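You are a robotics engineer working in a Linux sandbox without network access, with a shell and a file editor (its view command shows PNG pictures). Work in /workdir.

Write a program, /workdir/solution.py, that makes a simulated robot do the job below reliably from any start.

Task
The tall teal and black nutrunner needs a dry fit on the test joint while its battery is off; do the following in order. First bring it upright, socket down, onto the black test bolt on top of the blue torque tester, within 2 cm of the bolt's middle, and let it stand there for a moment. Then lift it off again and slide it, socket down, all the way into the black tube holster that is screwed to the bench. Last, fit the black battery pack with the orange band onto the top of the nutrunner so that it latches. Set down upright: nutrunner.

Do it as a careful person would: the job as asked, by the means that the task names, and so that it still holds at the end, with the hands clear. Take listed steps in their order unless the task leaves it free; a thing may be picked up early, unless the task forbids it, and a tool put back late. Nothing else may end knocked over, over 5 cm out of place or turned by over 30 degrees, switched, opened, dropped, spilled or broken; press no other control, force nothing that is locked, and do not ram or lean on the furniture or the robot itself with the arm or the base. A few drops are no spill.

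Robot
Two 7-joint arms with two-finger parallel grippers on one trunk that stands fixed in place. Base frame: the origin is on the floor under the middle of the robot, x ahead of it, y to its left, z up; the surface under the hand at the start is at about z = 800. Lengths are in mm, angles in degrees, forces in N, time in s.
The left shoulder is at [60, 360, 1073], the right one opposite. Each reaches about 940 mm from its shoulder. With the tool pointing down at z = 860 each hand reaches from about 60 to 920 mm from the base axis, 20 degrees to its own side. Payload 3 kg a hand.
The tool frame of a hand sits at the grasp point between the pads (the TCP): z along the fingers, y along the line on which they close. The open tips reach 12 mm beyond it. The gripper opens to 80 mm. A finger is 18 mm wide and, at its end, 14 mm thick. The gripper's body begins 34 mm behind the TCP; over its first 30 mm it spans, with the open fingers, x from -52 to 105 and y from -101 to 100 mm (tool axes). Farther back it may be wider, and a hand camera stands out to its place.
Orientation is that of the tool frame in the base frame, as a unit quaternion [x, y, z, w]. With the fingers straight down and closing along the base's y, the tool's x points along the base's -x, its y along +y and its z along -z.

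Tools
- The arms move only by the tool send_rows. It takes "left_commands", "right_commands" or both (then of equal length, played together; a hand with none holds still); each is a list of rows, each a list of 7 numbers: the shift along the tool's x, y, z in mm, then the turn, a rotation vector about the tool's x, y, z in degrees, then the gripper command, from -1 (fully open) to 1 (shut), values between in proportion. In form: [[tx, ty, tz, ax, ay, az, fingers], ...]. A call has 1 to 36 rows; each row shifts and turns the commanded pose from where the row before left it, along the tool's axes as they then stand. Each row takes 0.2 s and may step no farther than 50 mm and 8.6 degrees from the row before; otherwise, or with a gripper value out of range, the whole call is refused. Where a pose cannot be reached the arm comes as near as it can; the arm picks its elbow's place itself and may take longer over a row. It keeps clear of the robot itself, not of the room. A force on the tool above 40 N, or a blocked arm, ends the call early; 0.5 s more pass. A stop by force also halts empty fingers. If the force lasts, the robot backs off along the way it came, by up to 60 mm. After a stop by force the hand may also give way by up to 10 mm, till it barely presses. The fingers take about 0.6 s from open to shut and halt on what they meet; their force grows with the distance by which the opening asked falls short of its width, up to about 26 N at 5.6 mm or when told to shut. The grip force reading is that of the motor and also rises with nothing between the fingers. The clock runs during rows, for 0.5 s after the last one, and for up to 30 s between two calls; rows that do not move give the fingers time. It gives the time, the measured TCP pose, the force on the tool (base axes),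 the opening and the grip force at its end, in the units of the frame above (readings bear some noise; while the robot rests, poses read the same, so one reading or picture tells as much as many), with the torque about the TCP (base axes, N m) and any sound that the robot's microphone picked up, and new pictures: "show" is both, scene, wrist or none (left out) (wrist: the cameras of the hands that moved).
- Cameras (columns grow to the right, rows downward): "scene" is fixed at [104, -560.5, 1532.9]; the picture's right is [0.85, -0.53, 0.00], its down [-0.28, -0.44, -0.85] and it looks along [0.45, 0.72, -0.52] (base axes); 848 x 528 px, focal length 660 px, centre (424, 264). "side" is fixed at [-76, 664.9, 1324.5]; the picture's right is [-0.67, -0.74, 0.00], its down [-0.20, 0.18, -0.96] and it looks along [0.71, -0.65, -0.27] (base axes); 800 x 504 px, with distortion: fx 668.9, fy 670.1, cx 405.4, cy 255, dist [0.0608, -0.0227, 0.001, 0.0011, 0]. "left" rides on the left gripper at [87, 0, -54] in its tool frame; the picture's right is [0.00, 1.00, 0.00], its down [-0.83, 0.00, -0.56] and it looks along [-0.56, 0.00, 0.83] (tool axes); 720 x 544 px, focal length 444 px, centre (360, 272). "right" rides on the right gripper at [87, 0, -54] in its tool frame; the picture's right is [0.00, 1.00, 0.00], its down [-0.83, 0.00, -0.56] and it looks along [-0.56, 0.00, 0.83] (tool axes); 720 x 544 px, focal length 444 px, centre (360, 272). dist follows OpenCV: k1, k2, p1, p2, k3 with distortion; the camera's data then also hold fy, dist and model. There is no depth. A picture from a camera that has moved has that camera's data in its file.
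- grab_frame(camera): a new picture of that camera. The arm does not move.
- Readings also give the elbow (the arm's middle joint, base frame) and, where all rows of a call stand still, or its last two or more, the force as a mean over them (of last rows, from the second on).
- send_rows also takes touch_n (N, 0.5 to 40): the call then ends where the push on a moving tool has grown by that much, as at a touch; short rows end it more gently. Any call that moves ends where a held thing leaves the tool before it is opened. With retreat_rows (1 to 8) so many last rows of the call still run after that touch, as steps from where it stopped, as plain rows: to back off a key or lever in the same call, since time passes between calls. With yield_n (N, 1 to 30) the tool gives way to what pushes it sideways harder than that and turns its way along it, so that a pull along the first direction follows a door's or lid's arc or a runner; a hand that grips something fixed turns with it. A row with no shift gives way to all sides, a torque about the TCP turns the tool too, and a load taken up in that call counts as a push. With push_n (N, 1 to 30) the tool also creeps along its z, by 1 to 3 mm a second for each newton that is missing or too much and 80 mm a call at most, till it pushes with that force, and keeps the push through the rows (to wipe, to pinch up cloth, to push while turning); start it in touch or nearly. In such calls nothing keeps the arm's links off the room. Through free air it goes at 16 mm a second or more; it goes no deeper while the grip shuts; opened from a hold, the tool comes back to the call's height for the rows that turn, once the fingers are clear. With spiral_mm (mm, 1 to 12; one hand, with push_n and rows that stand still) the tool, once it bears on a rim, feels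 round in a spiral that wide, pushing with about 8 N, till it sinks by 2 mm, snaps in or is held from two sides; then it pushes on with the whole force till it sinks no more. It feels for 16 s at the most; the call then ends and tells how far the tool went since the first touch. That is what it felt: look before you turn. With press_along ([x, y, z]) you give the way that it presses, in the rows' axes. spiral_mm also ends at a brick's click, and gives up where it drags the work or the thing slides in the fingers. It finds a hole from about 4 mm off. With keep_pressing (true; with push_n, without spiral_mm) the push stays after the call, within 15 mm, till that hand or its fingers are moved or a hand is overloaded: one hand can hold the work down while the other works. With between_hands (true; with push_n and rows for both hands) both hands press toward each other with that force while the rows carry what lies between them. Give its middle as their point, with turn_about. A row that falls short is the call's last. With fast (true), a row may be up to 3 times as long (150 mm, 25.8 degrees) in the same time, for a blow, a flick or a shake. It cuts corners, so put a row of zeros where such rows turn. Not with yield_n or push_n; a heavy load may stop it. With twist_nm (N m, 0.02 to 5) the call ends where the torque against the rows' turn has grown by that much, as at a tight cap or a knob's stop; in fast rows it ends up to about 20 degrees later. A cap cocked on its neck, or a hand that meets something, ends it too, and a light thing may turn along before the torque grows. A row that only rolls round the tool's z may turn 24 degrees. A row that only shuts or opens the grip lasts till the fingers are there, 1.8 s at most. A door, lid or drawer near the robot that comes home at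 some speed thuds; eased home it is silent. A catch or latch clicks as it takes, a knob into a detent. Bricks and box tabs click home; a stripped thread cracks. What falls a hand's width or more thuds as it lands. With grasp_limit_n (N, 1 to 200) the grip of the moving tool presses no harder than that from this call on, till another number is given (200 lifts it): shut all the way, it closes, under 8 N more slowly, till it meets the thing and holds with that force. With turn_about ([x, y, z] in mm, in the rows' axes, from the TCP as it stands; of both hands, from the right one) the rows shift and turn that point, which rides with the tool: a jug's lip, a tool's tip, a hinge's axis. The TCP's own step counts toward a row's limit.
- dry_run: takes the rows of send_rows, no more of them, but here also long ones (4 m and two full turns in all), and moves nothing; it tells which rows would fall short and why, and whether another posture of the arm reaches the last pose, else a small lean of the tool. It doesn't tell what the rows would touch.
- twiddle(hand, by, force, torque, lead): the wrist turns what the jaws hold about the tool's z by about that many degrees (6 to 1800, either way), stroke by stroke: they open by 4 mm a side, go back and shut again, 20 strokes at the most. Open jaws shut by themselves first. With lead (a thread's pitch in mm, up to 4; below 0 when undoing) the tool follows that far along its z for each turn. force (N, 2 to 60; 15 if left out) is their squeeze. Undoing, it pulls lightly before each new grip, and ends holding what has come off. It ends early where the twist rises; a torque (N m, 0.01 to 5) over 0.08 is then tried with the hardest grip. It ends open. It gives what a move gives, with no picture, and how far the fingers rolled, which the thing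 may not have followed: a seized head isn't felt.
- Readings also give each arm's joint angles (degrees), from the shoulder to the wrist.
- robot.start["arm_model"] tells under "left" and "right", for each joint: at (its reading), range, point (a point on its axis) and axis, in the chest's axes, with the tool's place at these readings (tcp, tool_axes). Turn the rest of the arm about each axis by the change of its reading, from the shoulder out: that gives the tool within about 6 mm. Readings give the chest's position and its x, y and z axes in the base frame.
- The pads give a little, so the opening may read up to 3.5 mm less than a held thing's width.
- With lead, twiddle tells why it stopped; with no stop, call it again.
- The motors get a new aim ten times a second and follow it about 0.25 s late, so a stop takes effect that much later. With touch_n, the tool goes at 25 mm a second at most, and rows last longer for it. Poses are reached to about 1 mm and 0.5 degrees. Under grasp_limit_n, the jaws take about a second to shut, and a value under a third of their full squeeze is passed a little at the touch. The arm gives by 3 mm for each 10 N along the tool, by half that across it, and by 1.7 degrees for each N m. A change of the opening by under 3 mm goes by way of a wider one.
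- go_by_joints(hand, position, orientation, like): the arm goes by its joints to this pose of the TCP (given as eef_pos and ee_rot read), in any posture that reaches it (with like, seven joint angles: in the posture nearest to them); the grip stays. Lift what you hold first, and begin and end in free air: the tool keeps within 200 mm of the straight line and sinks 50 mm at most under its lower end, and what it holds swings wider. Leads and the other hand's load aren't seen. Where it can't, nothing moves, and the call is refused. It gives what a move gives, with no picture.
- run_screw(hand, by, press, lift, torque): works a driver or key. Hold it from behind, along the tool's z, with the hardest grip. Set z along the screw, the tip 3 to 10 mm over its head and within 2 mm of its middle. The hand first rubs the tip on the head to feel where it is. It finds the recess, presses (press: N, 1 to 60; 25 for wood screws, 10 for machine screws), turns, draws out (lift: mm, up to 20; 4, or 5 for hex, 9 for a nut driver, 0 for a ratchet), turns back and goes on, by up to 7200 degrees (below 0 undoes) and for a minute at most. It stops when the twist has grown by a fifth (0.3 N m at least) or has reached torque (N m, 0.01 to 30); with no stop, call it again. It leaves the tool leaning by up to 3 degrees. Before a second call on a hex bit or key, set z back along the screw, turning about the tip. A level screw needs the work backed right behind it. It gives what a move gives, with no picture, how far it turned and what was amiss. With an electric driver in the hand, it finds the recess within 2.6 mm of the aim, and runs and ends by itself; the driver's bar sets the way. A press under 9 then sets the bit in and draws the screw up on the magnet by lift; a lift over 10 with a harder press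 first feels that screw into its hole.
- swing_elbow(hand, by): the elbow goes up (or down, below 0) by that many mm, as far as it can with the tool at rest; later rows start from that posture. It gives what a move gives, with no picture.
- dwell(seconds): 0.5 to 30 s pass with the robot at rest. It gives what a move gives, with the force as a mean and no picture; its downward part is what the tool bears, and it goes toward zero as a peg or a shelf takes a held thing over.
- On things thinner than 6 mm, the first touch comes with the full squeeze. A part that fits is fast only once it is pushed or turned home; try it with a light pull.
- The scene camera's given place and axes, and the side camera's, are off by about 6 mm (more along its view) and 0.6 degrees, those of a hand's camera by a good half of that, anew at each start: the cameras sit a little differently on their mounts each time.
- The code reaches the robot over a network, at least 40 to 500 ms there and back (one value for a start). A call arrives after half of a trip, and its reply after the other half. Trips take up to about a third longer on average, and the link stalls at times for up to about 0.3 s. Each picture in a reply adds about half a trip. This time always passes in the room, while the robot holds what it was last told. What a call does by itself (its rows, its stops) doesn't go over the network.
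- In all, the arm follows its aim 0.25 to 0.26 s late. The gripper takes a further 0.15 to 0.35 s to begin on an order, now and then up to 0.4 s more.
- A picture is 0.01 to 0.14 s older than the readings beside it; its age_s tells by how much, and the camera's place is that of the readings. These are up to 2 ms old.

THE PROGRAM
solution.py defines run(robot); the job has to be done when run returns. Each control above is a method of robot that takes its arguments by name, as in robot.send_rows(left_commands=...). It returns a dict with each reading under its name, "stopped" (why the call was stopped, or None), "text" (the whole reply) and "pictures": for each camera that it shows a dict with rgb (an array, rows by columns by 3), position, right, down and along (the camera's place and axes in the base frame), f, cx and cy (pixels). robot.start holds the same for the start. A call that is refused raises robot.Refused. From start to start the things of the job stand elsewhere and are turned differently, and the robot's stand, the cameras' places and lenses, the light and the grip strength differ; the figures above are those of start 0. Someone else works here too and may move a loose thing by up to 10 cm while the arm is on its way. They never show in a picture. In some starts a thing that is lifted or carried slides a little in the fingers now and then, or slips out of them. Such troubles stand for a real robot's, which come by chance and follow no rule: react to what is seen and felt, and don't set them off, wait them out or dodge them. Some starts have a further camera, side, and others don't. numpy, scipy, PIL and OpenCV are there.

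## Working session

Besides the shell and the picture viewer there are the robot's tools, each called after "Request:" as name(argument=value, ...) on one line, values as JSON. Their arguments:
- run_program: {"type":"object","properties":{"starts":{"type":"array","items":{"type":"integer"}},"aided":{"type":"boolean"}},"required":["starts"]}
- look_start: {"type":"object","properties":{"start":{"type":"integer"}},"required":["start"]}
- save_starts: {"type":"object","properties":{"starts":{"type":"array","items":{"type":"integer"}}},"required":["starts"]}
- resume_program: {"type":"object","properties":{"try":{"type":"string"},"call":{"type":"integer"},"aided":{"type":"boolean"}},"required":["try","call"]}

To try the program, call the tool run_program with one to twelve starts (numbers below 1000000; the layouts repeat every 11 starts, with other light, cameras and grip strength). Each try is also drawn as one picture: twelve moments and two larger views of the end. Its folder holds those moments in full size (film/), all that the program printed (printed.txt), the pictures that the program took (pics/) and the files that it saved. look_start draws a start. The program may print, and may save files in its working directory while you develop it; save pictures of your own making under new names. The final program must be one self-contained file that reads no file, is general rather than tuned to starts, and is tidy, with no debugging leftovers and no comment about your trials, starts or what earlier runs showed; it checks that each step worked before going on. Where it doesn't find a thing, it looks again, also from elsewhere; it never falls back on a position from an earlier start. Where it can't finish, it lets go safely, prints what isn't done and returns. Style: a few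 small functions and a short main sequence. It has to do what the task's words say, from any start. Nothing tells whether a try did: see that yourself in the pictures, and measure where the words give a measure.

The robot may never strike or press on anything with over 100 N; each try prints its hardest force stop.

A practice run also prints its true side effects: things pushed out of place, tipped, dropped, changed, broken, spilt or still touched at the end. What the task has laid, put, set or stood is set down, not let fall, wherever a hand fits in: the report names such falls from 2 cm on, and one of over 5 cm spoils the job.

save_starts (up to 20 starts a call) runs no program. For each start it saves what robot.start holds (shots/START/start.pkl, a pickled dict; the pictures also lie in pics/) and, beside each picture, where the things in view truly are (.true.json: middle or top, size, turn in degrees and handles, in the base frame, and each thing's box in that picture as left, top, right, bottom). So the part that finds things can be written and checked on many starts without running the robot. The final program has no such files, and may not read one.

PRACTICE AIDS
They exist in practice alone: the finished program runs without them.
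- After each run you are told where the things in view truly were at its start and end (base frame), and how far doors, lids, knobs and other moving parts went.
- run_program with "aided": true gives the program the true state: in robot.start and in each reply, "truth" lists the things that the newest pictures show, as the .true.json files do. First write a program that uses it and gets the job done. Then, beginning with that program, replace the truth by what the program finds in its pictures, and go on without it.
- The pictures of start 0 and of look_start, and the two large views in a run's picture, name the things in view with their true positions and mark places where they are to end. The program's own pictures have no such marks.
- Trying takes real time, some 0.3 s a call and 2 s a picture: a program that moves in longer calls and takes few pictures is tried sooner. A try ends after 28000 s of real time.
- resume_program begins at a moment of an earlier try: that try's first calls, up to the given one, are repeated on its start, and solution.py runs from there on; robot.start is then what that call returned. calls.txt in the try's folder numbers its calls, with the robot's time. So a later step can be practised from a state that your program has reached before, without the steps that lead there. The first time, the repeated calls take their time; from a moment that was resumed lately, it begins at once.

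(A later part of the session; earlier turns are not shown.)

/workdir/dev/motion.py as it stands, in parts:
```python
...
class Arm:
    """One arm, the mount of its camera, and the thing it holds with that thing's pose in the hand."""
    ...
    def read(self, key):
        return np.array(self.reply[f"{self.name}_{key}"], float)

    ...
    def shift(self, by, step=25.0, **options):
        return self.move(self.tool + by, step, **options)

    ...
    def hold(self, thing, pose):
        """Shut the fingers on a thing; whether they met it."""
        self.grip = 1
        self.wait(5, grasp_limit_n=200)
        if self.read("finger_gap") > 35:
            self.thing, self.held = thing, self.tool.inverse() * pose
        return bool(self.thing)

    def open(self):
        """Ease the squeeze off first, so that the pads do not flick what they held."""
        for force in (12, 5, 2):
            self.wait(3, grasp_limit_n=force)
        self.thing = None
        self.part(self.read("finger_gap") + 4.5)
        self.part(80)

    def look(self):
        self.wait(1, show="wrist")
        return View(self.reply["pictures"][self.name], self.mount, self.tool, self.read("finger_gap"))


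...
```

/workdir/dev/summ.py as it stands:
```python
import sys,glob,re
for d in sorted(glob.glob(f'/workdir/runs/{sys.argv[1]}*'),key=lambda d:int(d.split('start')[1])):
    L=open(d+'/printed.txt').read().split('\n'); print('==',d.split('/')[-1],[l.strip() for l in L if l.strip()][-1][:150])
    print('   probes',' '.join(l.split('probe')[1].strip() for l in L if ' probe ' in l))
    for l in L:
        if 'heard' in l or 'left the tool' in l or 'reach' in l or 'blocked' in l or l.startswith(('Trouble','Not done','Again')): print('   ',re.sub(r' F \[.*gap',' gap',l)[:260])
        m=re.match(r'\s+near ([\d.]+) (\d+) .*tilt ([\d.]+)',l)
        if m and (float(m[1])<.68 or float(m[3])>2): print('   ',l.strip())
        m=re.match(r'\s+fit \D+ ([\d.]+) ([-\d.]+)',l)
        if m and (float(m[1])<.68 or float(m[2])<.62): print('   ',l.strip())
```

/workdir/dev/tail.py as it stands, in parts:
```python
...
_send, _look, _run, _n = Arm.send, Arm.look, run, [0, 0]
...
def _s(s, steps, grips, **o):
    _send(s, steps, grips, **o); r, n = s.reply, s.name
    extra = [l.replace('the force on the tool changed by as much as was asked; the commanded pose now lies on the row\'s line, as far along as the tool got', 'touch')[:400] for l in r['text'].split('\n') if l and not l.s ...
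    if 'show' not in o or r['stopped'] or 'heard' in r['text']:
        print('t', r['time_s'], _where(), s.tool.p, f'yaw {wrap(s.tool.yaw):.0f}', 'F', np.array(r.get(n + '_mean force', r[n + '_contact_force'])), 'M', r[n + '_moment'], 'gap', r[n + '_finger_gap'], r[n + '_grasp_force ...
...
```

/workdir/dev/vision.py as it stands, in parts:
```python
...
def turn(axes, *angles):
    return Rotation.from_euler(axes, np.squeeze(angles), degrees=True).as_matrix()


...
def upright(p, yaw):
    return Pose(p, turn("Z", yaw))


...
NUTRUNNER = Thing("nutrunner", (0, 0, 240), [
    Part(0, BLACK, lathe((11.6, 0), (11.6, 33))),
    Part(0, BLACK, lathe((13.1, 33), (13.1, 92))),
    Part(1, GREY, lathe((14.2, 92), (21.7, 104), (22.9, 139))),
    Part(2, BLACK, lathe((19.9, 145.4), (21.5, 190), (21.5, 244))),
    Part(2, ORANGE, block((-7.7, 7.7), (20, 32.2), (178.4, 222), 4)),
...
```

```bash
cd /workdir; python dev/summ.py 023
```

```text
== 023_start0 CRASH Trouble('the battery did not latch')
   probes [0.2 0.2 0.4] [-0.3  0.7 43.5] [-0.5 -0.6 43.6] [-0.5 -0.9  2.4]
== 023_start1 CRASH Trouble('the battery slipped out of the fingers')
   probes [0.4 0.1 0. ] [-2.3 -0.4 77.4] [ 0.5 -1.   0.6]
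    fit torque tester 0.36 0.40 [718.8 415.2 800. ] yaw -89.9 tilt 0.0
    fit nutrunner 0.53 0.68 [801.6 379.8 800. ] yaw -60.2 tilt 0.0
    fit torque tester 0.96 0.61 [699.6 124.1 800. ] yaw -90.0 tilt 0.0
== 023_start2 CRASH Trouble('the battery did not latch')
   probes [0.3 1.5 0.5] [-0.5  1.5 77.5] [-0.6 -0.6  2.1]
    near 0.73 30 [ 651.   224.  1119.1] yaw -102.0 tilt 6.7 [ 2.9  0.5 32.1]
    near 0.83 3 [ 655.4  222.8 1117.9] yaw -102.8 tilt 6.6 [-0.2  0.6 32.4]
== 023_start4 RETURNED
   probes [-2.2  0.1 -1.1] [ 1.  -1.2 42.7] [-0.8  0.6 43. ] [ 0.8  1.  42.9] [-0.7 -0.1 43. ] [ 1.3  0.9 42.9] [-0.7 -1.3 42.9] [ 0.3  0.4 -0.4]
    t 307.8 fit_battery/shift/move [ 719.5  269.8 1127. ] yaw -8 gap 49.9 42.7 STOP ['heard: snap', 'stopped in row 14 (left hand): touch']
== 023_start5 RETURNED
   probes [0.4 0.1 0.4] [-0.4  0.3 43.6] [-0.8 -0.1 43.7] [0.  1.8 1.2]
    fit torque tester 0.78 0.59 [748.7 120.5 800. ] yaw -90.7 tilt 0.0
    t 261.0 fit_battery/shift/move [ 772.7  271.6 1129.1] yaw -7 gap 49.7 40.2 STOP ['heard: snap', 'stopped in row 17 (left hand): touch']
== 023_start6 CRASH Trouble('the nutrunner slipped out of the fingers')
   probes 
```

```bash
cd /workdir; for s in 0 1 2 4; do echo == $s; grep -A100 "fit_battery/take/hold" runs/023_start$s/printed.txt | grep -v "^  File\|^    [a-z~]\|^ *$\|^   *[~^]" | cut -c1-250 | head -24; done; echo == 6;  grep -A14 "take/hold" runs/023_start6/printed.txt | cut -c1-250
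```

```text
== 0
t 249.0 fit_battery/take/hold/wait [ 480.1 -151.   833.2] yaw 0 F [-0.3  0.2  0.2] M [0.02, -0.03, 0.02] gap 49.9 25.7  
t 251.6 fit_battery/take/shift/move [ 479.8 -151.6  857.4] yaw 0 F [-0.  -0.3 -3.6] M [0.0, -0.01, 0.02] gap 49.9 26.0  
   LOOK 24 t 252.6 fit_battery/look_at_load/look_near | cor [719.0, 219.0, 957.0] -102.0 1 | bat [480.0, -152.0, 850.0] -90.0 0
      near 0.86 1 [ 479.4 -152.1  826.4] yaw 90.6 tilt 1.2 [ 0.4 -0.3 31. ]
   LOOK 25 t 253.7 fit_battery | cor [719.0, 219.0, 957.0] -102.0 1 | bat [480.0, -152.0, 850.0] -90.0 0
t 259.3 fit_battery/carry/move [562.1 251.1 901.3] yaw -13 F [ 0.1  0.5 -3.6] M [0.01, -0.01, 0.0] gap 49.9 26.4  
t 263.2 fit_battery/carry/move [ 561.7  251.  1149.9] yaw -13 F [-0.   0.2 -3.3] M [0.0, 0.01, 0.03] gap 49.9 26.0  
t 266.4 fit_battery/bring/carry/move [ 700.   221.9 1149.6] yaw -12 F [ 0.1 -0.  -3.4] M [-0.01, 0.03, -0.01] gap 49.9 25.9  
   LOOK 26 t 267.4 fit_battery/bring/look_at_load/look_near | cor [719.0, 219.0, 957.0] -102.0 1 | bat [700.0, 222.0, 1143.0] -102.0 1
      near 0.80 1 [ 699.2  222.2 1118.7] yaw -102.1 tilt 1.1 [ 0.4 -0.2 30.9]
t 270.1 fit_battery/bring/carry/move [ 700.3  220.6 1150.6] yaw -12 F [-0.1 -0.1 -4. ] M [-0.01, 0.0, 0.01] gap 49.9 25.9  
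t 274.3 fit_battery/shift/move [ 700.6  220.2 1130.1] yaw -12 F [-0.4 -0.5 -2.9] M [-0.05, 0.0, -0.03] gap 49.9 25.7 STOP ['stopped in row 17 (left hand): touch']
t 278.9 fit_battery/shift/move [ 724.   215.8 1130. ] yaw -12 F [-1.4  0.5 -3.5] M [0.01, 0.03, 0.0] gap 49.9 25.9 STOP ['stopped in row 19 (left hand): touch']
Traceback (most recent call last):
<run_path>.Trouble: the battery did not latch
                                                                                                                                                                                                                                                          
== 1
t 245.4 fit_battery/take/hold/wait [ 478.8 -100.6  832.8] yaw -0 F [-0.  -0.   0.2] M [-0.01, 0.03, -0.02] gap 49.9 20.9  
t 247.9 fit_battery/take/shift/move [ 479.  -100.6  857.2] yaw -0 F [-0.3  0.2 -3.6] M [-0.03, 0.02, 0.0] gap 49.9 21.4  
   LOOK 25 t 248.8 fit_battery/look_at_load/look_near | cor [721.0, 270.0, 955.0] -98.0 1 | bat [480.0, -101.0, 850.0] -90.0 0
      near 0.89 1 [ 479.3 -101.2  824.8] yaw 90.3 tilt 1.0 [-0.5 -0.7 32.4]
   LOOK 26 t 249.9 fit_battery | cor [721.0, 270.0, 955.0] -98.0 1 | bat [480.0, -101.0, 850.0] -90.0 0
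t 257.4 rise/shift/move [ 521.5  103.6 1169. ] yaw -4 F [-0.  -0.2  0. ] M [0.0, 0.0, 0.0] gap 0.0 16.6  
t 260.6 survey/move [ 420.   139.7 1390.7] yaw 0 F [-0.4 -0.6 -0.2] M [0.0, 0.04, 0.02] gap 0.0 16.6  
   LOOK 27 t 261.5 survey | cor [721.0, 270.0, 955.0] -98.0 1
      fit torque tester 0.96 0.61 [699.6 124.1 800. ] yaw -90.0 tilt 0.0
Traceback (most recent call last):
<run_path>.Trouble: the battery slipped out of the fingers
                                                                                                                                                                                                                                                          
== 2
t 219.9 fit_battery/take/hold/wait [ 429.9 -149.9  832.5] yaw -0 F [0.2 0.2 0.2] M [-0.02, -0.02, -0.02] gap 50.0 22.7  
t 222.3 fit_battery/take/shift/move [ 429.5 -149.7  856.5] yaw -0 F [ 0.2 -0.1 -3.3] M [0.01, 0.02, 0.01] gap 50.0 22.9  
   LOOK 24 t 223.1 fit_battery/look_at_load/look_near | cor [670.0, 219.0, 957.0] -103.0 0 | bat [430.0, -150.0, 850.0] -90.0 0
      near 0.91 1 [ 429.2 -149.5  824.1] yaw 90.1 tilt 1.2 [ 0.4  0.  32.3]
   LOOK 25 t 224.0 fit_battery | cor [670.0, 219.0, 957.0] -103.0 0 | bat [430.0, -150.0, 850.0] -90.0 0
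t 229.3 fit_battery/carry/move [516.4 253.1 900.7] yaw -13 F [ 0.  -0.2 -3.6] M [-0.03, -0.01, -0.01] gap 50.0 22.6  
t 233.2 fit_battery/carry/move [ 515.3  254.4 1150.9] yaw -13 F [ 0.1 -0.1 -3.5] M [0.01, 0.0, 0.03] gap 50.0 23.3  
t 236.2 fit_battery/bring/carry/move [ 654.3  222.4 1151.1] yaw -13 F [ 0.3  0.1 -3.4] M [-0.01, 0.0, 0.02] gap 50.0 22.8  
   LOOK 26 t 237.0 fit_battery/bring/look_at_load/look_near | cor [670.0, 219.0, 957.0] -103.0 0 | bat [654.0, 222.0, 1144.0] -103.0 1
      near 0.73 30 [ 651.   224.  1119.1] yaw -102.0 tilt 6.7 [ 2.9  0.5 32.1]
t 240.1 fit_battery/bring/carry/move [ 652.   223.1 1150.3] yaw -13 F [-0.1 -0.1 -3.5] M [0.03, 0.0, 0.04] gap 50.0 22.7  
   LOOK 27 t 240.9 fit_battery/bring/look_at_load/look_near | cor [670.0, 219.0, 957.0] -103.0 0 | bat [653.0, 223.0, 1143.0] -103.0 5
      near 0.83 3 [ 655.4  222.8 1117.9] yaw -102.8 tilt 6.6 [-0.2  0.6 32.4]
t 243.4 fit_battery/bring/carry/move [ 653.9  222.9 1150.2] yaw -13 F [-0.1 -0.  -3.6] M [0.0, 0.0, 0.01] gap 50.0 22.9  
   LOOK 28 t 244.2 fit_battery/bring/look_at_load/look_near | cor [670.0, 219.0, 957.0] -103.0 0 | bat [654.0, 223.0, 1144.0] -103.0 2
      near 0.83 1 [ 653.3  223.2 1118.2] yaw -102.8 tilt 0.3 [-0.   0.7 32.1]
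t 246.8 fit_battery/bring/carry/move [ 654.   222.8 1150.1] yaw -13 F [ 0.  -0.4 -3.2] M [-0.04, 0.01, -0.01] gap 50.0 22.8  
t 250.7 fit_battery/shift/move [ 654.2  222.9 1130.3] yaw -13 F [-0.5  0.  -2.5] M [0.0, -0.03, -0.01] gap 50.0 22.8 STOP ['stopped in row 17 (left hand): touch']
t 254.7 fit_battery/shift/move [ 674.5  217.8 1129.7] yaw -13 F [-1.3  1.  -3.3] M [0.01, 0.01, -0.01] gap 50.0 22.9 STOP ['stopped in row 17 (left hand): touch']
Traceback (most recent call last):
<run_path>.Trouble: the battery did not latch
                                                                                                                                                                                                                                                          
== 4
t 279.7 fit_battery/take/hold/wait [ 477.2 -100.3  832.3] yaw -0 F [0.1 0.1 0.1] M [0.02, 0.02, -0.02] gap 49.9 42.9  
t 282.2 fit_battery/take/shift/move [ 478.2 -100.8  856.2] yaw -0 F [ 0.1 -0.2 -3.3] M [0.02, 0.05, 0.0] gap 49.9 43.1  
   LOOK 30 t 283.1 fit_battery/look_at_load/look_near | cor [720.0, 269.0, 955.0] -98.0 0 | bat [481.0, -101.0, 850.0] -90.0 0
      near 0.82 1 [ 480.1 -100.6  823.9] yaw 90.5 tilt 1.3 [-2.2  0.3 32.1]
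   LOOK 31 t 284.2 fit_battery | cor [720.0, 269.0, 955.0] -98.0 0 | bat [481.0, -101.0, 850.0] -90.0 0
t 289.5 fit_battery/carry/move [560.8 289.5 903.4] yaw -8 F [-0.1 -0.2 -3. ] M [-0.01, -0.01, -0.01] gap 49.9 43.0  
t 293.4 fit_battery/carry/move [ 561.6  289.  1149.2] yaw -8 F [ 0.2 -0.2 -3.1] M [0.01, 0.03, -0.01] gap 49.9 42.6  
t 296.5 fit_battery/bring/carry/move [ 700.3  269.  1149.7] yaw -8 F [ 0.3  0.1 -3.6] M [0.0, 0.01, 0.03] gap 49.9 43.2  
   LOOK 32 t 297.4 fit_battery/bring/look_at_load/look_near | cor [720.0, 269.0, 955.0] -98.0 0 | bat [703.0, 269.0, 1144.0] -98.0 2
      near 0.75 1 [ 701.5  269.2 1117.8] yaw -98.2 tilt 0.8 [-2.2  0.2 31.9]
t 300.1 fit_battery/bring/carry/move [ 701.4  271.3 1147.3] yaw -8 F [ 0.3  0.2 -3.9] M [0.0, 0.05, 0.01] gap 49.9 42.8  
t 304.1 fit_battery/shift/move [ 701.1  271.9 1128. ] yaw -8 F [ 0.7 -0.3 -3. ] M [0.03, -0.05, 0.04] gap 49.9 43.2 STOP ['stopped in row 17 (left hand): touch']
t 307.8 fit_battery/shift/move [ 719.5  269.8 1127. ] yaw -8 F [ 2. -1. -3.] M [-0.11, -0.3, -0.01] gap 49.9 42.7 STOP ['heard: snap', 'stopped in row 14 (left hand): touch']
t 309.3 fit_battery/let_go/force/wait [ 719.5  270.  1127. ] yaw -8 F [ 1.1 -1.1 -3.3] M [-0.23, -0.3, -0.04] gap 49.9 43.3  
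t 310.6 fit_battery/let_go/shift/move [ 720.   269.8 1127. ] yaw -8 F [ 0.5 -0.5 -1.3] M [-0.19, -0.25, 0.02] gap 49.9 43.0  
t 312.0 fit_battery/let_go/force/wait [ 719.9  269.8 1127. ] yaw -8 F [ 1.1 -0.5 -0.7] M [-0.15, -0.24, 0.03] gap 49.9 43.5  
t 313.4 fit_battery/let_go/open/wait [ 719.5  270.2 1126.9] yaw -8 F [ 0.4 -1.  -0.4] M [-0.15, 0.01, -0.02] gap 50.0 12.7  
t 314.7 fit_battery/let_go/open/wait [ 719.8  270.  1126.9] yaw -8 F [ 0.1 -0.2 -0.2] M [0.0, -0.02, 0.0] gap 50.0 4.5  
t 316.0 fit_battery/let_go/open/wait [ 719.8  270.  1126.9] yaw -8 F [ 0.   0.2 -0.2] M [0.05, 0.03, -0.01] gap 50.0 4.5  
t 318.5 fit_battery/let_go/open/part/wait [ 719.8  270.1 1125.8] yaw -8 F [ 0.1 -0.1  0.1] M [-0.01, -0.03, 0.01] gap 53.8 0.1  
t 320.4 fit_battery/let_go/open/part/wait [ 719.8  270.1 1125.8] yaw -8 F [ 0.  -0.   0.3] M [0.0, 0.0, 0.0] gap 80.2 0.0  
t 323.0 fit_battery/shift/move [ 719.1  268.6 1175.5] yaw -8 F [ 0.4 -0.2  0.2] M [0.01, 0.02, 0.0] gap 80.2 0.1  
t 325.7 fit_battery/shift/move [ 618.1  270.4 1174.3] yaw -8 F [-0.2 -0.   0.2] M [0.0, 0.01, 0.0] gap 80.2 0.1  
   LOOK 33 t 326.6 fit_battery | cor [721.0, 270.0, 955.0] -98.0 1 | bat [723.0, 270.0, 1121.0] -98.0 1
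== 6
t 61.8 dry_fit/take/hold/wait [ 489.9  -27.8 1065.3] yaw -41 F [0.3 0.1 0. ] M [-0.01, 0.02, 0.0] gap 61.9 20.3  
t 67.0 rise/shift/move [ 487.9  -27.8 1170.4] yaw -41 F [ 0.1  0.1 -0.2] M [0.01, 0.03, 0.0] gap 0.3 15.1  
t 70.6 survey/move [ 420.5  140.5 1389.5] yaw -0 F [-0.4 -0.2  0.4] M [0.01, 0.01, 0.01] gap 0.3 15.3  
   LOOK 8 t 71.6 survey | cor [523.0, 36.0, 824.0] 155.0 86 | bat [480.0, -200.0, 826.0] -90.0 0
      fit torque tester 0.96 0.69 [699.7  24.6 800. ] yaw -89.8 tilt 0.0
Traceback (most recent call last):
  File "solution.py", line 691, in run
    try: _run(robot)
         ~~~~^^^^^^^
  File "solution.py", line 659, in run
    step(arm, guard, places)
    ~~~~^^^^^^^^^^^^^^^^^^^^
  File "solution.py", line 583, in dry_fit
    take(arm, places, NUTRUNNER)
    ~~~~^^^^^^^^^^^^^^^^^^^^^^^^
```

View /workdir/runs/023_start1/film.png

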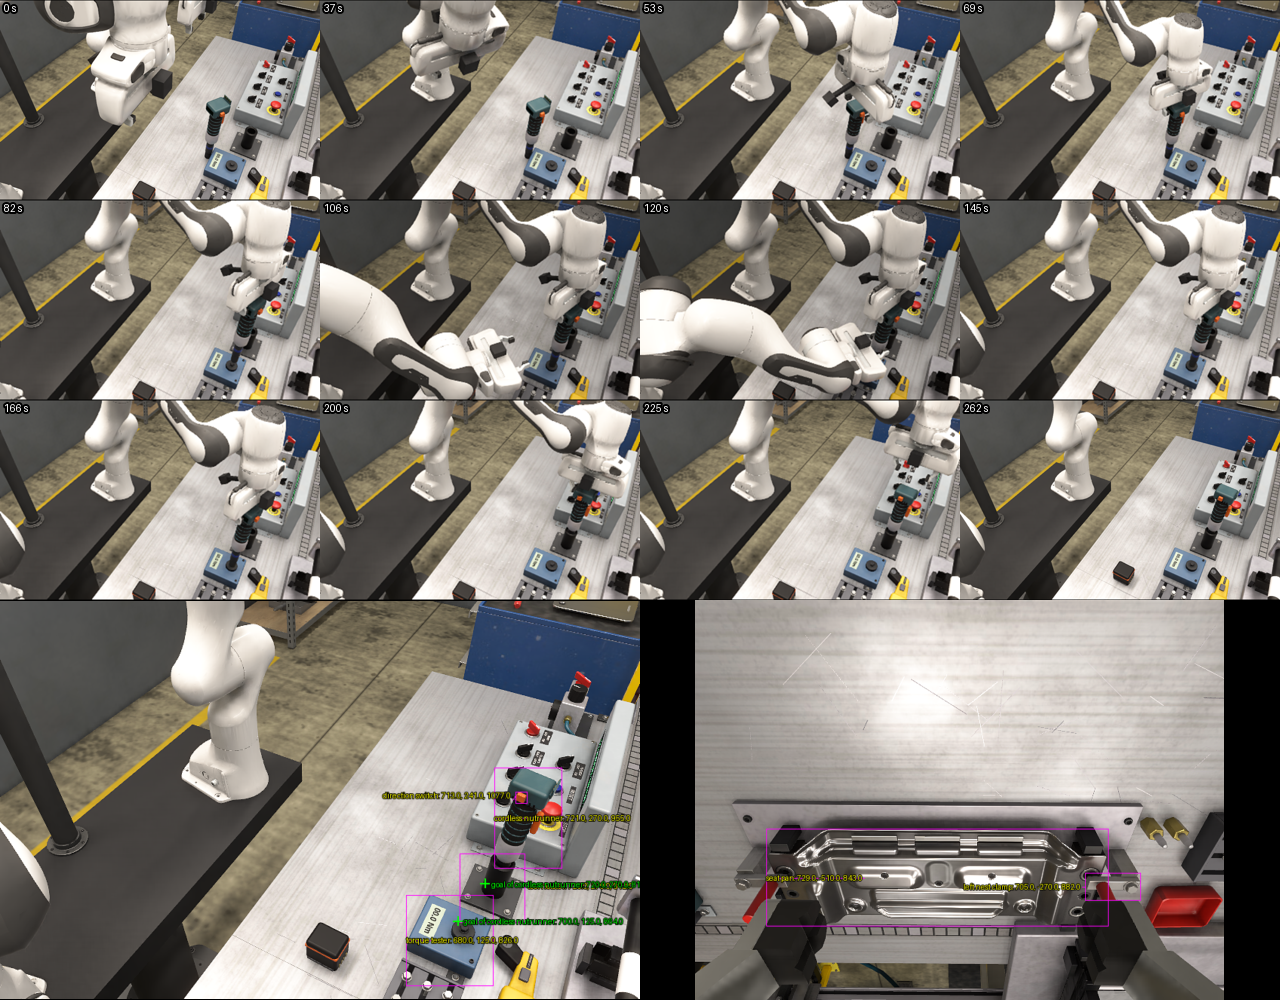

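```bash
cd /workdir/dev; python - <<'E'
s=open('tail.py').read()
s=s.replace("    _send(s, steps, grips, **o); r, n = s.reply, s.name\n","    try: _send(s, steps, grips, **o)\n    finally: _log(s, o)\ndef _log(s, o):\n    r, n = s.reply, s.name\n")
open('tail.py','w').write(s)
E
cat > x3.py <<'E'

def run(robot):
    a = Arm(robot, "left"); a.grip = 1
    for k in range(4): a.shift(-1 * Z, 1)
    for k in range(4): a.shift(1.5 * turn('Z', -12)[:, 0], 1)
E
cat vision.py motion.py x3.py tail.py > ../solution.py; grep -B9 -A1 "take/hold" ../runs/023_start6/printed.txt | cut -c1-200; tail -6 ../runs/023_start6/calls.txt
```

```text
t 49.0 dry_fit/take/approach/move [ 493.1  -28.5 1170.1] yaw -40 F [0.2 0.1 0.2] M [0.02, -0.03, -0.04] gap 79.8 0.1  
   LOOK 5 t 50.0 dry_fit/take/approach | cor [490.0, -26.0, 940.0] 139.0 0 | bat [480.0, -200.0, 826.0] -90.0 0
      fit nutrunner 0.83 0.82 [489.7 -26.3 800.4] yaw 139.6 tilt 0.0
t 52.9 dry_fit/take/approach/move [ 488.7  -27.9 1122.4] yaw -40 F [ 0.1  0.  -0.1] M [0.0, 0.01, 0.03] gap 79.8 0.2  
   LOOK 6 t 53.9 dry_fit/take/approach | cor [490.0, -26.0, 940.0] 139.0 0 | bat [480.0, -200.0, 826.0] -90.0 0
      fit nutrunner 0.87 0.84 [489.3 -26.4 800.4] yaw 139.5 tilt 0.1
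t 58.3 dry_fit/take/approach/move [ 489.7  -28.  1065.2] yaw -41 F [ 0.3  0.  -0.2] M [0.0, 0.0, 0.01] gap 79.8 0.0  
   LOOK 7 t 59.3 dry_fit/take/approach | cor [490.0, -26.0, 940.0] 139.0 0 | bat [480.0, -200.0, 826.0] -90.0 0
      fit nutrunner 0.90 0.83 [489.4 -26.5 800.3] yaw 139.2 tilt 0.1
t 61.8 dry_fit/take/hold/wait [ 489.9  -27.8 1065.3] yaw -41 F [0.3 0.1 0. ] M [-0.01, 0.02, 0.0] gap 61.9 20.3  
t 67.0 rise/shift/move [ 487.9  -27.8 1170.4] yaw -41 F [ 0.1  0.1 -0.2] M [0.01, 0.03, 0.0] gap 0.3 15.1  
17 59.3 s send_rows
18 61.8 s send_rows
19 64.4 s send_rows
20 67.0 s send_rows
21 70.6 s send_rows
22 71.6 s send_rows
```

Request:
resume_program(try="023_start0", call=109, aided=true)

```text
start 0: the program ran to its end; ended at 292 s after 8 calls; force stops 0; side effects: battery is still touched; picture: runs/024_start0/film.png
truly, at the start (base frame, mm): cordless nutrunner middle [418.0, 140.0, 940.0], turned -103.0 degrees; torque tester middle [680.0, 75.0, 826.0], turned -90.0 degrees; tool holster top [720.0, 220.0, 812.0], turned -90.0 degrees; direction switch middle [405.0, 113.0, 1062.0], slid to 0.0 (shut 0.0, open 12.0); nutrunner trigger middle [444.0, 134.0, 1000.0], slid to -0.0 (shut 0.0, open 6.0); pallet switch middle [675.0, 405.0, 882.0], turned to 0.0 degrees (shut 0.0, open 90.0)
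truly, at the end (base frame, mm): cordless nutrunner middle [722.0, 219.0, 956.0], turned -103.0 degrees; torque tester middle [680.0, 75.0, 826.0], turned -90.0 degrees; tool holster top [720.0, 220.0, 812.0], turned -90.0 degrees; battery pack middle [724.0, 217.0, 1122.0], turned -103.0 degrees; nutrunner trigger middle [749.0, 212.0, 1016.0], slid to -0.0 (shut 0.0, open 6.0); emergency stop button middle [770.0, 390.0, 898.0], slid to 0.0 (shut 0.0, open 8.0); test bolt middle [700.0, 75.0, 856.0], turned to 0.0 degrees (shut 0.0, open 790.0); pallet switch middle [675.0, 405.0, 882.0], turned to 0.0 degrees (shut 0.0, open 90.0); scanner trigger middle [815.0, 52.0, 834.0], slid to -0.0 (shut 0.0, open 4.0); barcode scanner middle [803.0, 44.0, 821.0], turned -90.0 degrees; slide switch middle [675.0, 495.0, 882.0], turned to 0.0 degrees (shut 0.0, open 90.0); reset button middle [765.0, 495.0, 876.0], slid to -0.0 (shut 0.0, open 4.0); flange bolt middle [715.0, -45.0, 826.0], turned 48.0 degrees; flange bolt middle [680.0, -45.0, 826.0], turned -21.0 degrees; left nest clamp middle [705.0, -320.0, 882.0], turned to 0.0 degrees (shut 0.0, open 100.0); flange bolt middle [645.0, -45.0, 826.0], turned -90.0 degrees
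truly, parts that move: direction switch slides from 0 (shut) to 12 (open) mm: 0 at the start, 0 to 0.2 on the way, 0.2 at the end; nutrunner trigger slides from 0 (shut) to 6 (open) mm: -0 at the start, -0 to -0 on the way, -0 at the end; pallet switch turns from 0 (shut) to 90 (open) degrees: 0 at the start, 0 to 0 on the way, 0 at the end; left nest clamp turns from 0 (shut) to 100 (open) degrees: 0 at the start, 0 to 0 on the way, 0 at the end; test bolt turns from 0 (shut) to 790 (open) degrees: 0 at the start, 0 to 0 on the way, 0 at the end; emergency stop button slides from 0 (shut) to 8 (open) mm: 0 at the start, 0 to 0 on the way, 0 at the end; scanner trigger slides from 0 (shut) to 4 (open) mm: -0 at the start, -0 to -0 on the way, -0 at the end; slide switch turns from 0 (shut) to 90 (open) degrees: 0 at the start, 0 to 0 on the way, 0 at the end
                                                                                                                                                                                                                                                                                                                                                                                                                                                                                                                                                                                                                                                                                                                                                                                                                                                                                                                                                                                                                                                                                                                                                                                                                                                                                                                                                                                                                                                                                                                                                                                        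                                                                                                                                                                                                                                                                                                                                                                                                                                                                                                                                                                                                                                                                                                                                                                                                                                                                                                                                                                                                   RETURNED
```

```bash
cd /workdir; cat runs/024*/printed.txt | cut -c1-200
```

```text
t 280.4 shift/move [ 723.2  216.3 1129.4] yaw -12 F [-1.8  0.3 -3.5] M [-0.07, -0.07, -0.01] gap 49.8 26.0  ['heard: snap']
t 282.0 shift/move [ 723.   216.5 1129.2] yaw -12 F [-4.8  1.6 -3.7] M [-0.05, -0.05, -0.07] gap 49.8 25.1  
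t 283.6 shift/move [ 723.   216.6 1129.1] yaw -12 F [-4.6  1.3 -2. ] M [-0.06, 0.01, -0.04] gap 49.8 26.3  
t 285.2 shift/move [ 723.2  216.6 1129.1] yaw -12 F [-7.7  3.2 -0. ] M [-0.05, 0.07, -0.07] gap 49.8 26.1  
t 286.8 shift/move [ 723.4  216.7 1129.1] yaw -12 F [-10.5   4.2  -0.3] M [-0.09, 0.02, -0.09] gap 49.8 26.3  
t 288.4 shift/move [ 723.6  216.9 1128.9] yaw -12 F [-14.4   5.2   1.8] M [-0.12, 0.03, -0.1] gap 49.8 26.1  
t 289.9 shift/move [ 723.9  217.1 1128.9] yaw -13 F [-23.2   7.4   2.1] M [-0.14, -0.03, -0.17] gap 49.8 26.0  
t 291.5 shift/move [ 724.7  217.2 1129.1] yaw -13 F [-25.6   8.3   0.7] M [-0.15, 0.02, -0.13] gap 49.8 26.1  
                                                                                                                                                                                                        
```

View /workdir/runs/023_start6/film.png

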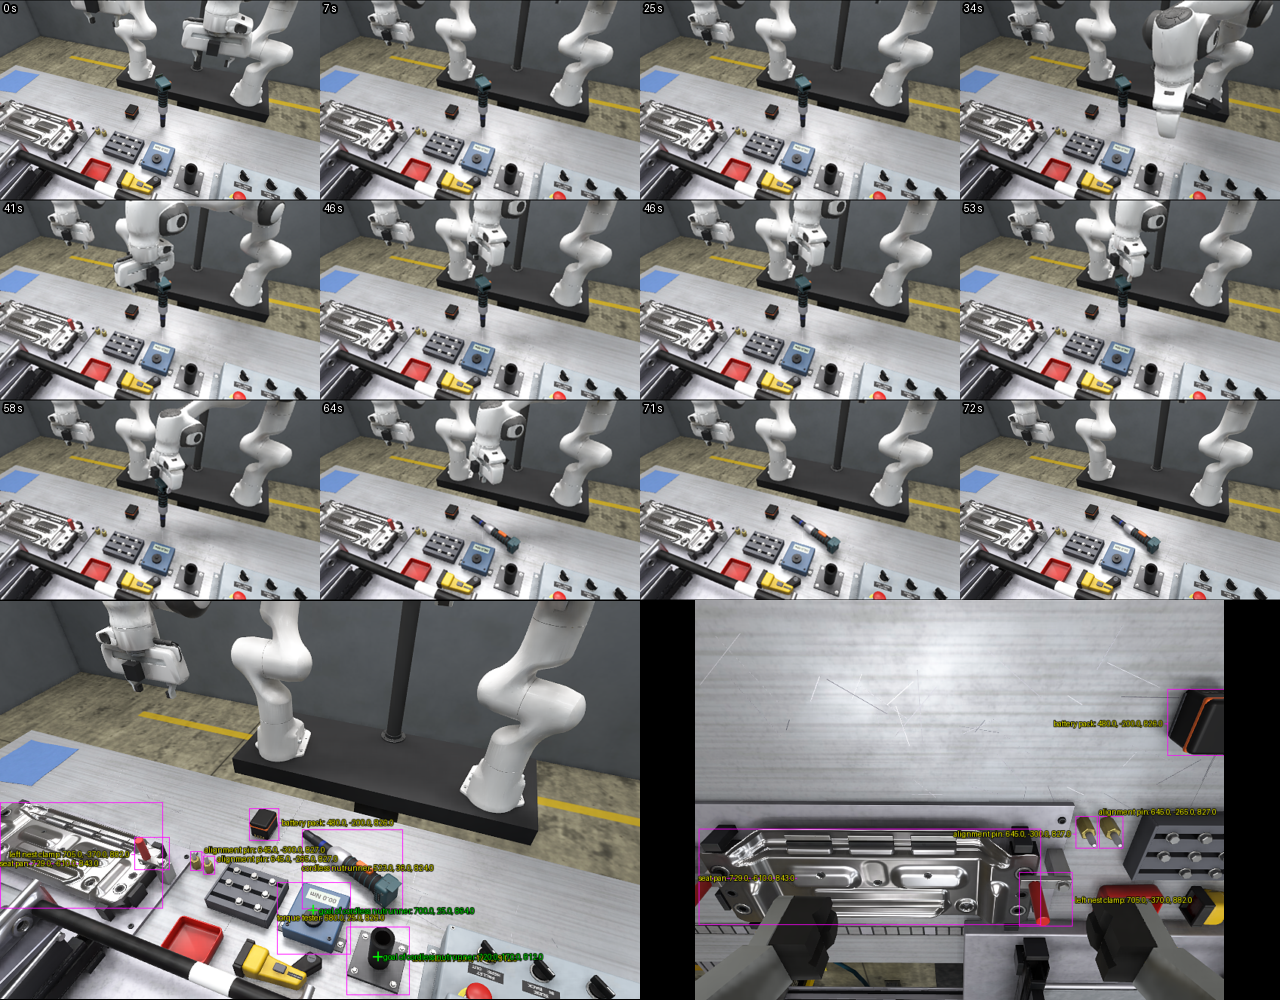

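```bash
cd /workdir/dev; cat > x3.py <<'E'

def run(robot):
    a = Arm(robot, "left"); a.shift(3 * Z, 3)
    a.hold(NUTRUNNER, upright((489.5,-26.4,800),139.3)); a.look()
    a.shift(25 * Z, 8); a.look()
    a.shift(80 * Z); a.look()
    a.shift((100,100,0)); a.look()
E
cat vision.py motion.py x3.py tail.py > ../solution.py
```

```text
(no output)
```

Request:
resume_program(try="023_start6", call=17, aided=true)

```text
start 6: the program ran to its end; ended at 77 s after 9 calls; force stops 0; side effects: nutrunner is still touched; picture: runs/025_start6/film.png
truly, at the start (base frame, mm): cordless nutrunner middle [490.0, -26.0, 940.0], turned 139.0 degrees; torque tester middle [680.0, 25.0, 826.0], turned -90.0 degrees; tool holster top [720.0, 170.0, 812.0], turned -90.0 degrees; direction switch middle [471.0, -2.0, 1062.0], slid to 0.0 (shut 0.0, open 12.0); nutrunner trigger middle [472.0, -47.0, 1000.0], slid to -0.0 (shut 0.0, open 6.0); pallet switch middle [675.0, 355.0, 882.0], turned to 0.0 degrees (shut 0.0, open 90.0); test bolt middle [700.0, 25.0, 856.0], turned to 0.0 degrees (shut 0.0, open 790.0)
truly, at the end (base frame, mm): cordless nutrunner middle [588.0, 74.0, 1028.0], turned 139.0 degrees; torque tester middle [680.0, 25.0, 826.0], turned -90.0 degrees; tool holster top [720.0, 170.0, 812.0], turned -90.0 degrees; direction switch middle [570.0, 98.0, 1150.0], slid to 0.0 (shut 0.0, open 12.0); nutrunner trigger middle [570.0, 54.0, 1088.0], slid to -0.0 (shut 0.0, open 6.0); test bolt middle [700.0, 25.0, 856.0], turned to 0.0 degrees (shut 0.0, open 790.0); flange bolt middle [645.0, -95.0, 826.0], turned -90.0 degrees; left nest clamp middle [705.0, -370.0, 882.0], turned to 0.0 degrees (shut 0.0, open 100.0);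 flange bolt middle [680.0, -95.0, 826.0], turned -21.0 degrees; flange bolt middle [715.0, -95.0, 826.0], turned 48.0 degrees; flange bolt middle [645.0, -140.0, 826.0], turned -67.0 degrees; flange bolt middle [680.0, -140.0, 826.0], turned 2.0 degrees; scanner trigger middle [815.0, 2.0, 834.0], slid to -0.0 (shut 0.0, open 4.0); pallet switch middle [675.0, 355.0, 882.0], turned to 0.0 degrees (shut 0.0, open 90.0); battery pack middle [480.0, -200.0, 826.0], turned -90.0 degrees; alignment pin middle [645.0, -300.0, 827.0], turned -70.0 degrees
truly, parts that move: direction switch slides from 0 (shut) to 12 (open) mm: 0 at the start, 0 to 0 on the way, 0 at the end; nutrunner trigger slides from 0 (shut) to 6 (open) mm: -0 at the start, -0 to -0 on the way, -0 at the end; pallet switch turns from 0 (shut) to 90 (open) degrees: 0 at the start, 0 to 0 on the way, 0 at the end; test bolt turns from 0 (shut) to 790 (open) degrees: 0 at the start, 0 to 0 on the way, 0 at the end; left nest clamp turns from 0 (shut) to 100 (open) degrees: 0 at the start, 0 to 0 on the way, 0 at the end; emergency stop button slides from 0 (shut) to 8 (open) mm: 0 at the start, 0 to 0 on the way, 0 at the end; scanner trigger slides from 0 (shut) to 4 (open) mm: -0 at the start, -0 to -0 on the way, -0 at the end; slide switch turns from 0 (shut) to 90 (open) degrees: 0 at the start, 0 to 0 on the way, 0 at the end
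                                                                                                                                                                                                                                                                                                                                                                                                                                                                                                                                                                                                                                                                                                                                                                                                                                                                                                                                                                                                                                                                                                                                                                                                                                                                                                                                                                                                                                                                                                                                                                                                                                                                                                                                                                                                                                                                                                                                                                                                                                                                                                                                                                                                                                                                                                                                                                                                                                                                                                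                                                                                           RETURNED
```

```bash
cd /workdir; cat runs/025*/printed.txt | cut -c1-300 | head -12
```

```text
t 61.1 shift/move [ 489.5  -27.9 1068.6] yaw -41 F [-0.3  0.3  0. ] M [0.0, -0.03, -0.03] gap 79.8 0.0  
t 63.3 hold/wait [ 489.5  -27.9 1068.6] yaw -41 F [ 0.1  0.1 -0.2] M [0.03, 0.01, 0.0] gap 65.4 20.7  
   LOOK 0 t 64.3  | cor [490.0, -26.0, 940.0] 139.0 0 | bat [480.0, -200.0, 826.0] -90.0 0
t 67.1 shift/move [ 489.4  -27.9 1091.1] yaw -41 F [ 0.1  0.  -8.2] M [-0.06, -0.01, 0.0] gap 65.3 20.8  
   LOOK 1 t 68.1  | cor [488.0, -25.0, 945.0] 139.0 0 | bat [480.0, -200.0, 826.0] -90.0 0
t 70.9 shift/move [ 488.7  -27.1 1173.4] yaw -41 F [ 0.1 -0.4 -8.2] M [-0.02, 0.0, -0.01] gap 65.3 21.2  
   LOOK 2 t 71.9  | cor [488.0, -25.0, 1027.0] 139.0 0 | bat [480.0, -200.0, 826.0] -90.0 0
t 75.3 shift/move [ 588.9   72.1 1174.2] yaw -41 F [ 0.2 -0.2 -8.4] M [-0.07, 0.0, -0.03] gap 65.3 20.3  
   LOOK 3 t 76.3  | cor [588.0, 74.0, 1028.0] 139.0 0 | bat [480.0, -200.0, 826.0] -90.0 0
                                                                                                                                                                                                                                                                                                            
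```

```bash
cd /workdir/dev; cat > x3.py <<'E'

def run(robot):
    a = Arm(robot, "left"); a.shift(-6 * Z, 1, touch_n=2)
    a.hold(NUTRUNNER, upright((489.5,-26.4,800),139.3)); a.look()
    a.shift(25 * Z, 8); a.look()
    a.shift(80 * Z); a.look()
    for k in range(3):
        a.shift((0,200,0)); a.look(); a.shift((0,-200,0)); a.look()
E
cat vision.py motion.py x3.py tail.py > ../solution.py
```

```text
(no output)
```

Request:
resume_program(try="023_start6", call=17, aided=true)

```text
start 6: the program ran to its end; ended at 102 s after 19 calls; force stops 0; side effects: nutrunner is still touched; picture: runs/026_start6/film.png
truly, at the start (base frame, mm): cordless nutrunner middle [490.0, -26.0, 940.0], turned 139.0 degrees; torque tester middle [680.0, 25.0, 826.0], turned -90.0 degrees; tool holster top [720.0, 170.0, 812.0], turned -90.0 degrees; direction switch middle [471.0, -2.0, 1062.0], slid to 0.0 (shut 0.0, open 12.0); nutrunner trigger middle [472.0, -47.0, 1000.0], slid to -0.0 (shut 0.0, open 6.0); pallet switch middle [675.0, 355.0, 882.0], turned to 0.0 degrees (shut 0.0, open 90.0); test bolt middle [700.0, 25.0, 856.0], turned to 0.0 degrees (shut 0.0, open 790.0)
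truly, at the end (base frame, mm): cordless nutrunner middle [489.0, -28.0, 1045.0], turned 139.0 degrees; torque tester middle [680.0, 25.0, 826.0], turned -90.0 degrees; tool holster top [720.0, 170.0, 812.0], turned -90.0 degrees; direction switch middle [470.0, -5.0, 1167.0], slid to 0.1 (shut 0.0, open 12.0); nutrunner trigger middle [471.0, -49.0, 1105.0], slid to -0.0 (shut 0.0, open 6.0); flange bolt middle [645.0, -95.0, 826.0], turned -90.0 degrees; test bolt middle [700.0, 25.0, 856.0], turned to 0.0 degrees (shut 0.0, open 790.0); battery pack middle [480.0, -200.0, 826.0], turned -90.0 degrees; flange bolt middle [645.0, -140.0, 826.0], turned -67.0 degrees; left nest clamp middle [705.0, -370.0, 882.0], turned to 0.0 degrees (shut 0.0, open 100.0); flange bolt middle [680.0, -95.0, 826.0], turned -21.0 degrees; flange bolt middle [645.0, -185.0, 826.0], turned -44.0 degrees; flange bolt middle [680.0, -140.0, 826.0], turned 2.0 degrees; flange bolt middle [715.0, -95.0, 826.0], turned 48.0 degrees; bolt tray middle [680.0, -140.0, 818.0], turned -90.0 degrees; flange bolt middle [680.0, -185.0, 826.0], turned 25.0 degrees
truly, parts that move: direction switch slides from 0 (shut) to 12 (open) mm: 0 at the start, 0 to 0.1 on the way, 0.1 at the end; nutrunner trigger slides from 0 (shut) to 6 (open) mm: -0 at the start, -0 to -0 on the way, -0 at the end; pallet switch turns from 0 (shut) to 90 (open) degrees: 0 at the start, 0 to 0 on the way, 0 at the end; test bolt turns from 0 (shut) to 790 (open) degrees: 0 at the start, 0 to 0 on the way, 0 at the end; left nest clamp turns from 0 (shut) to 100 (open) degrees: 0 at the start, 0 to 0 on the way, 0 at the end; emergency stop button slides from 0 (shut) to 8 (open) mm: 0 at the start, 0 to 0 on the way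, 0 at the end; slide switch turns from 0 (shut) to 90 (open) degrees: 0 at the start, 0 to 0 on the way, 0 at the end
                                                                                                                                                                                                                                                                                                                                                                                                                                                                                                                                                                                                                                                                                                                                                                                                                                                                                                                                                                                                                                                                                                                                                                                                                                                                                                                                                                                                                                                                                                                                                                                                                                                                                                                                                                                                                                                                                                                                                                                                                                                                                                                                                                                                                                                                                                                                                                         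                                                                                                                                                                                                                  RETURNED
```

```bash
cd /workdir; cat runs/026*/printed.txt | cut -c1-300 | head -22
```

```text
t 62.1 shift/move [ 488.3  -28.2 1058.7] yaw -41 F [-0.1  0.1 -0.1] M [-0.03, 0.04, -0.03] gap 79.8 0.1  
t 64.3 hold/wait [ 488.4  -28.  1058.9] yaw -41 F [0.  0.1 0.1] M [-0.03, 0.01, 0.0] gap 62.2 21.2  
   LOOK 0 t 65.3  | cor [489.0, -27.0, 940.0] 139.0 1 | bat [480.0, -200.0, 826.0] -90.0 0
t 68.1 shift/move [ 489.3  -27.9 1084.2] yaw -41 F [-0.  -0.1 -8.6] M [0.02, 0.02, 0.03] gap 62.2 21.4  
   LOOK 1 t 69.1  | cor [490.0, -27.0, 965.0] 139.0 0 | bat [480.0, -200.0, 826.0] -90.0 0
t 71.9 shift/move [ 488.8  -27.4 1164.4] yaw -41 F [-0.   0.2 -8.3] M [0.02, 0.0, 0.0] gap 62.2 20.7  
   LOOK 2 t 72.9  | cor [490.0, -27.0, 1046.0] 139.0 0 | bat [480.0, -200.0, 826.0] -90.0 0
t 76.7 shift/move [ 489.3  171.5 1163.7] yaw -41 F [-0.2  0.2 -8.3] M [0.01, 0.02, 0.02] gap 62.1 20.6  
   LOOK 3 t 77.7  | cor [490.0, 172.0, 1045.0] 139.0 0 | bat [480.0, -200.0, 826.0] -90.0 0
t 81.4 shift/move [ 488.2  -27.6 1164.8] yaw -41 F [ 0.2 -0.1 -8.3] M [0.01, -0.06, -0.01] gap 62.1 21.0  
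   LOOK 4 t 82.4  | cor [489.0, -27.0, 1046.0] 139.0 0 | bat [480.0, -200.0, 826.0] -90.0 0
t 86.2 shift/move [ 489.1  171.5 1163. ] yaw -41 F [-0.   0.2 -8.4] M [0.0, 0.0, 0.03] gap 62.1 20.8  
   LOOK 5 t 87.2  | cor [490.0, 172.0, 1044.0] 139.0 0 | bat [480.0, -200.0, 826.0] -90.0 0
t 91.0 shift/move [ 489.3  -28.4 1162.5] yaw -41 F [-0.1  0.2 -8.5] M [-0.02, 0.0, 0.03] gap 62.1 21.0  
   LOOK 6 t 92.0  | cor [490.0, -28.0, 1044.0] 139.0 0 | bat [480.0, -200.0, 826.0] -90.0 0
t 95.9 shift/move [ 489.5  171.8 1163.9] yaw -41 F [-0.3  0.1 -8.8] M [-0.03, -0.01, 0.04] gap 62.1 21.0  
   LOOK 7 t 96.9  | cor [490.0, 172.0, 1045.0] 139.0 0 | bat [480.0, -200.0, 826.0] -90.0 0
t 100.7 shift/move [ 488.5  -29.1 1163.9] yaw -41 F [-0.3 -0.1 -8.5] M [-0.01, -0.02, 0.01] gap 62.1 21.3  
   LOOK 8 t 101.7  | cor [489.0, -28.0, 1045.0] 139.0 0 | bat [480.0, -200.0, 826.0] -90.0 0
                                                                                                                                                                                                                                                                                                            
```

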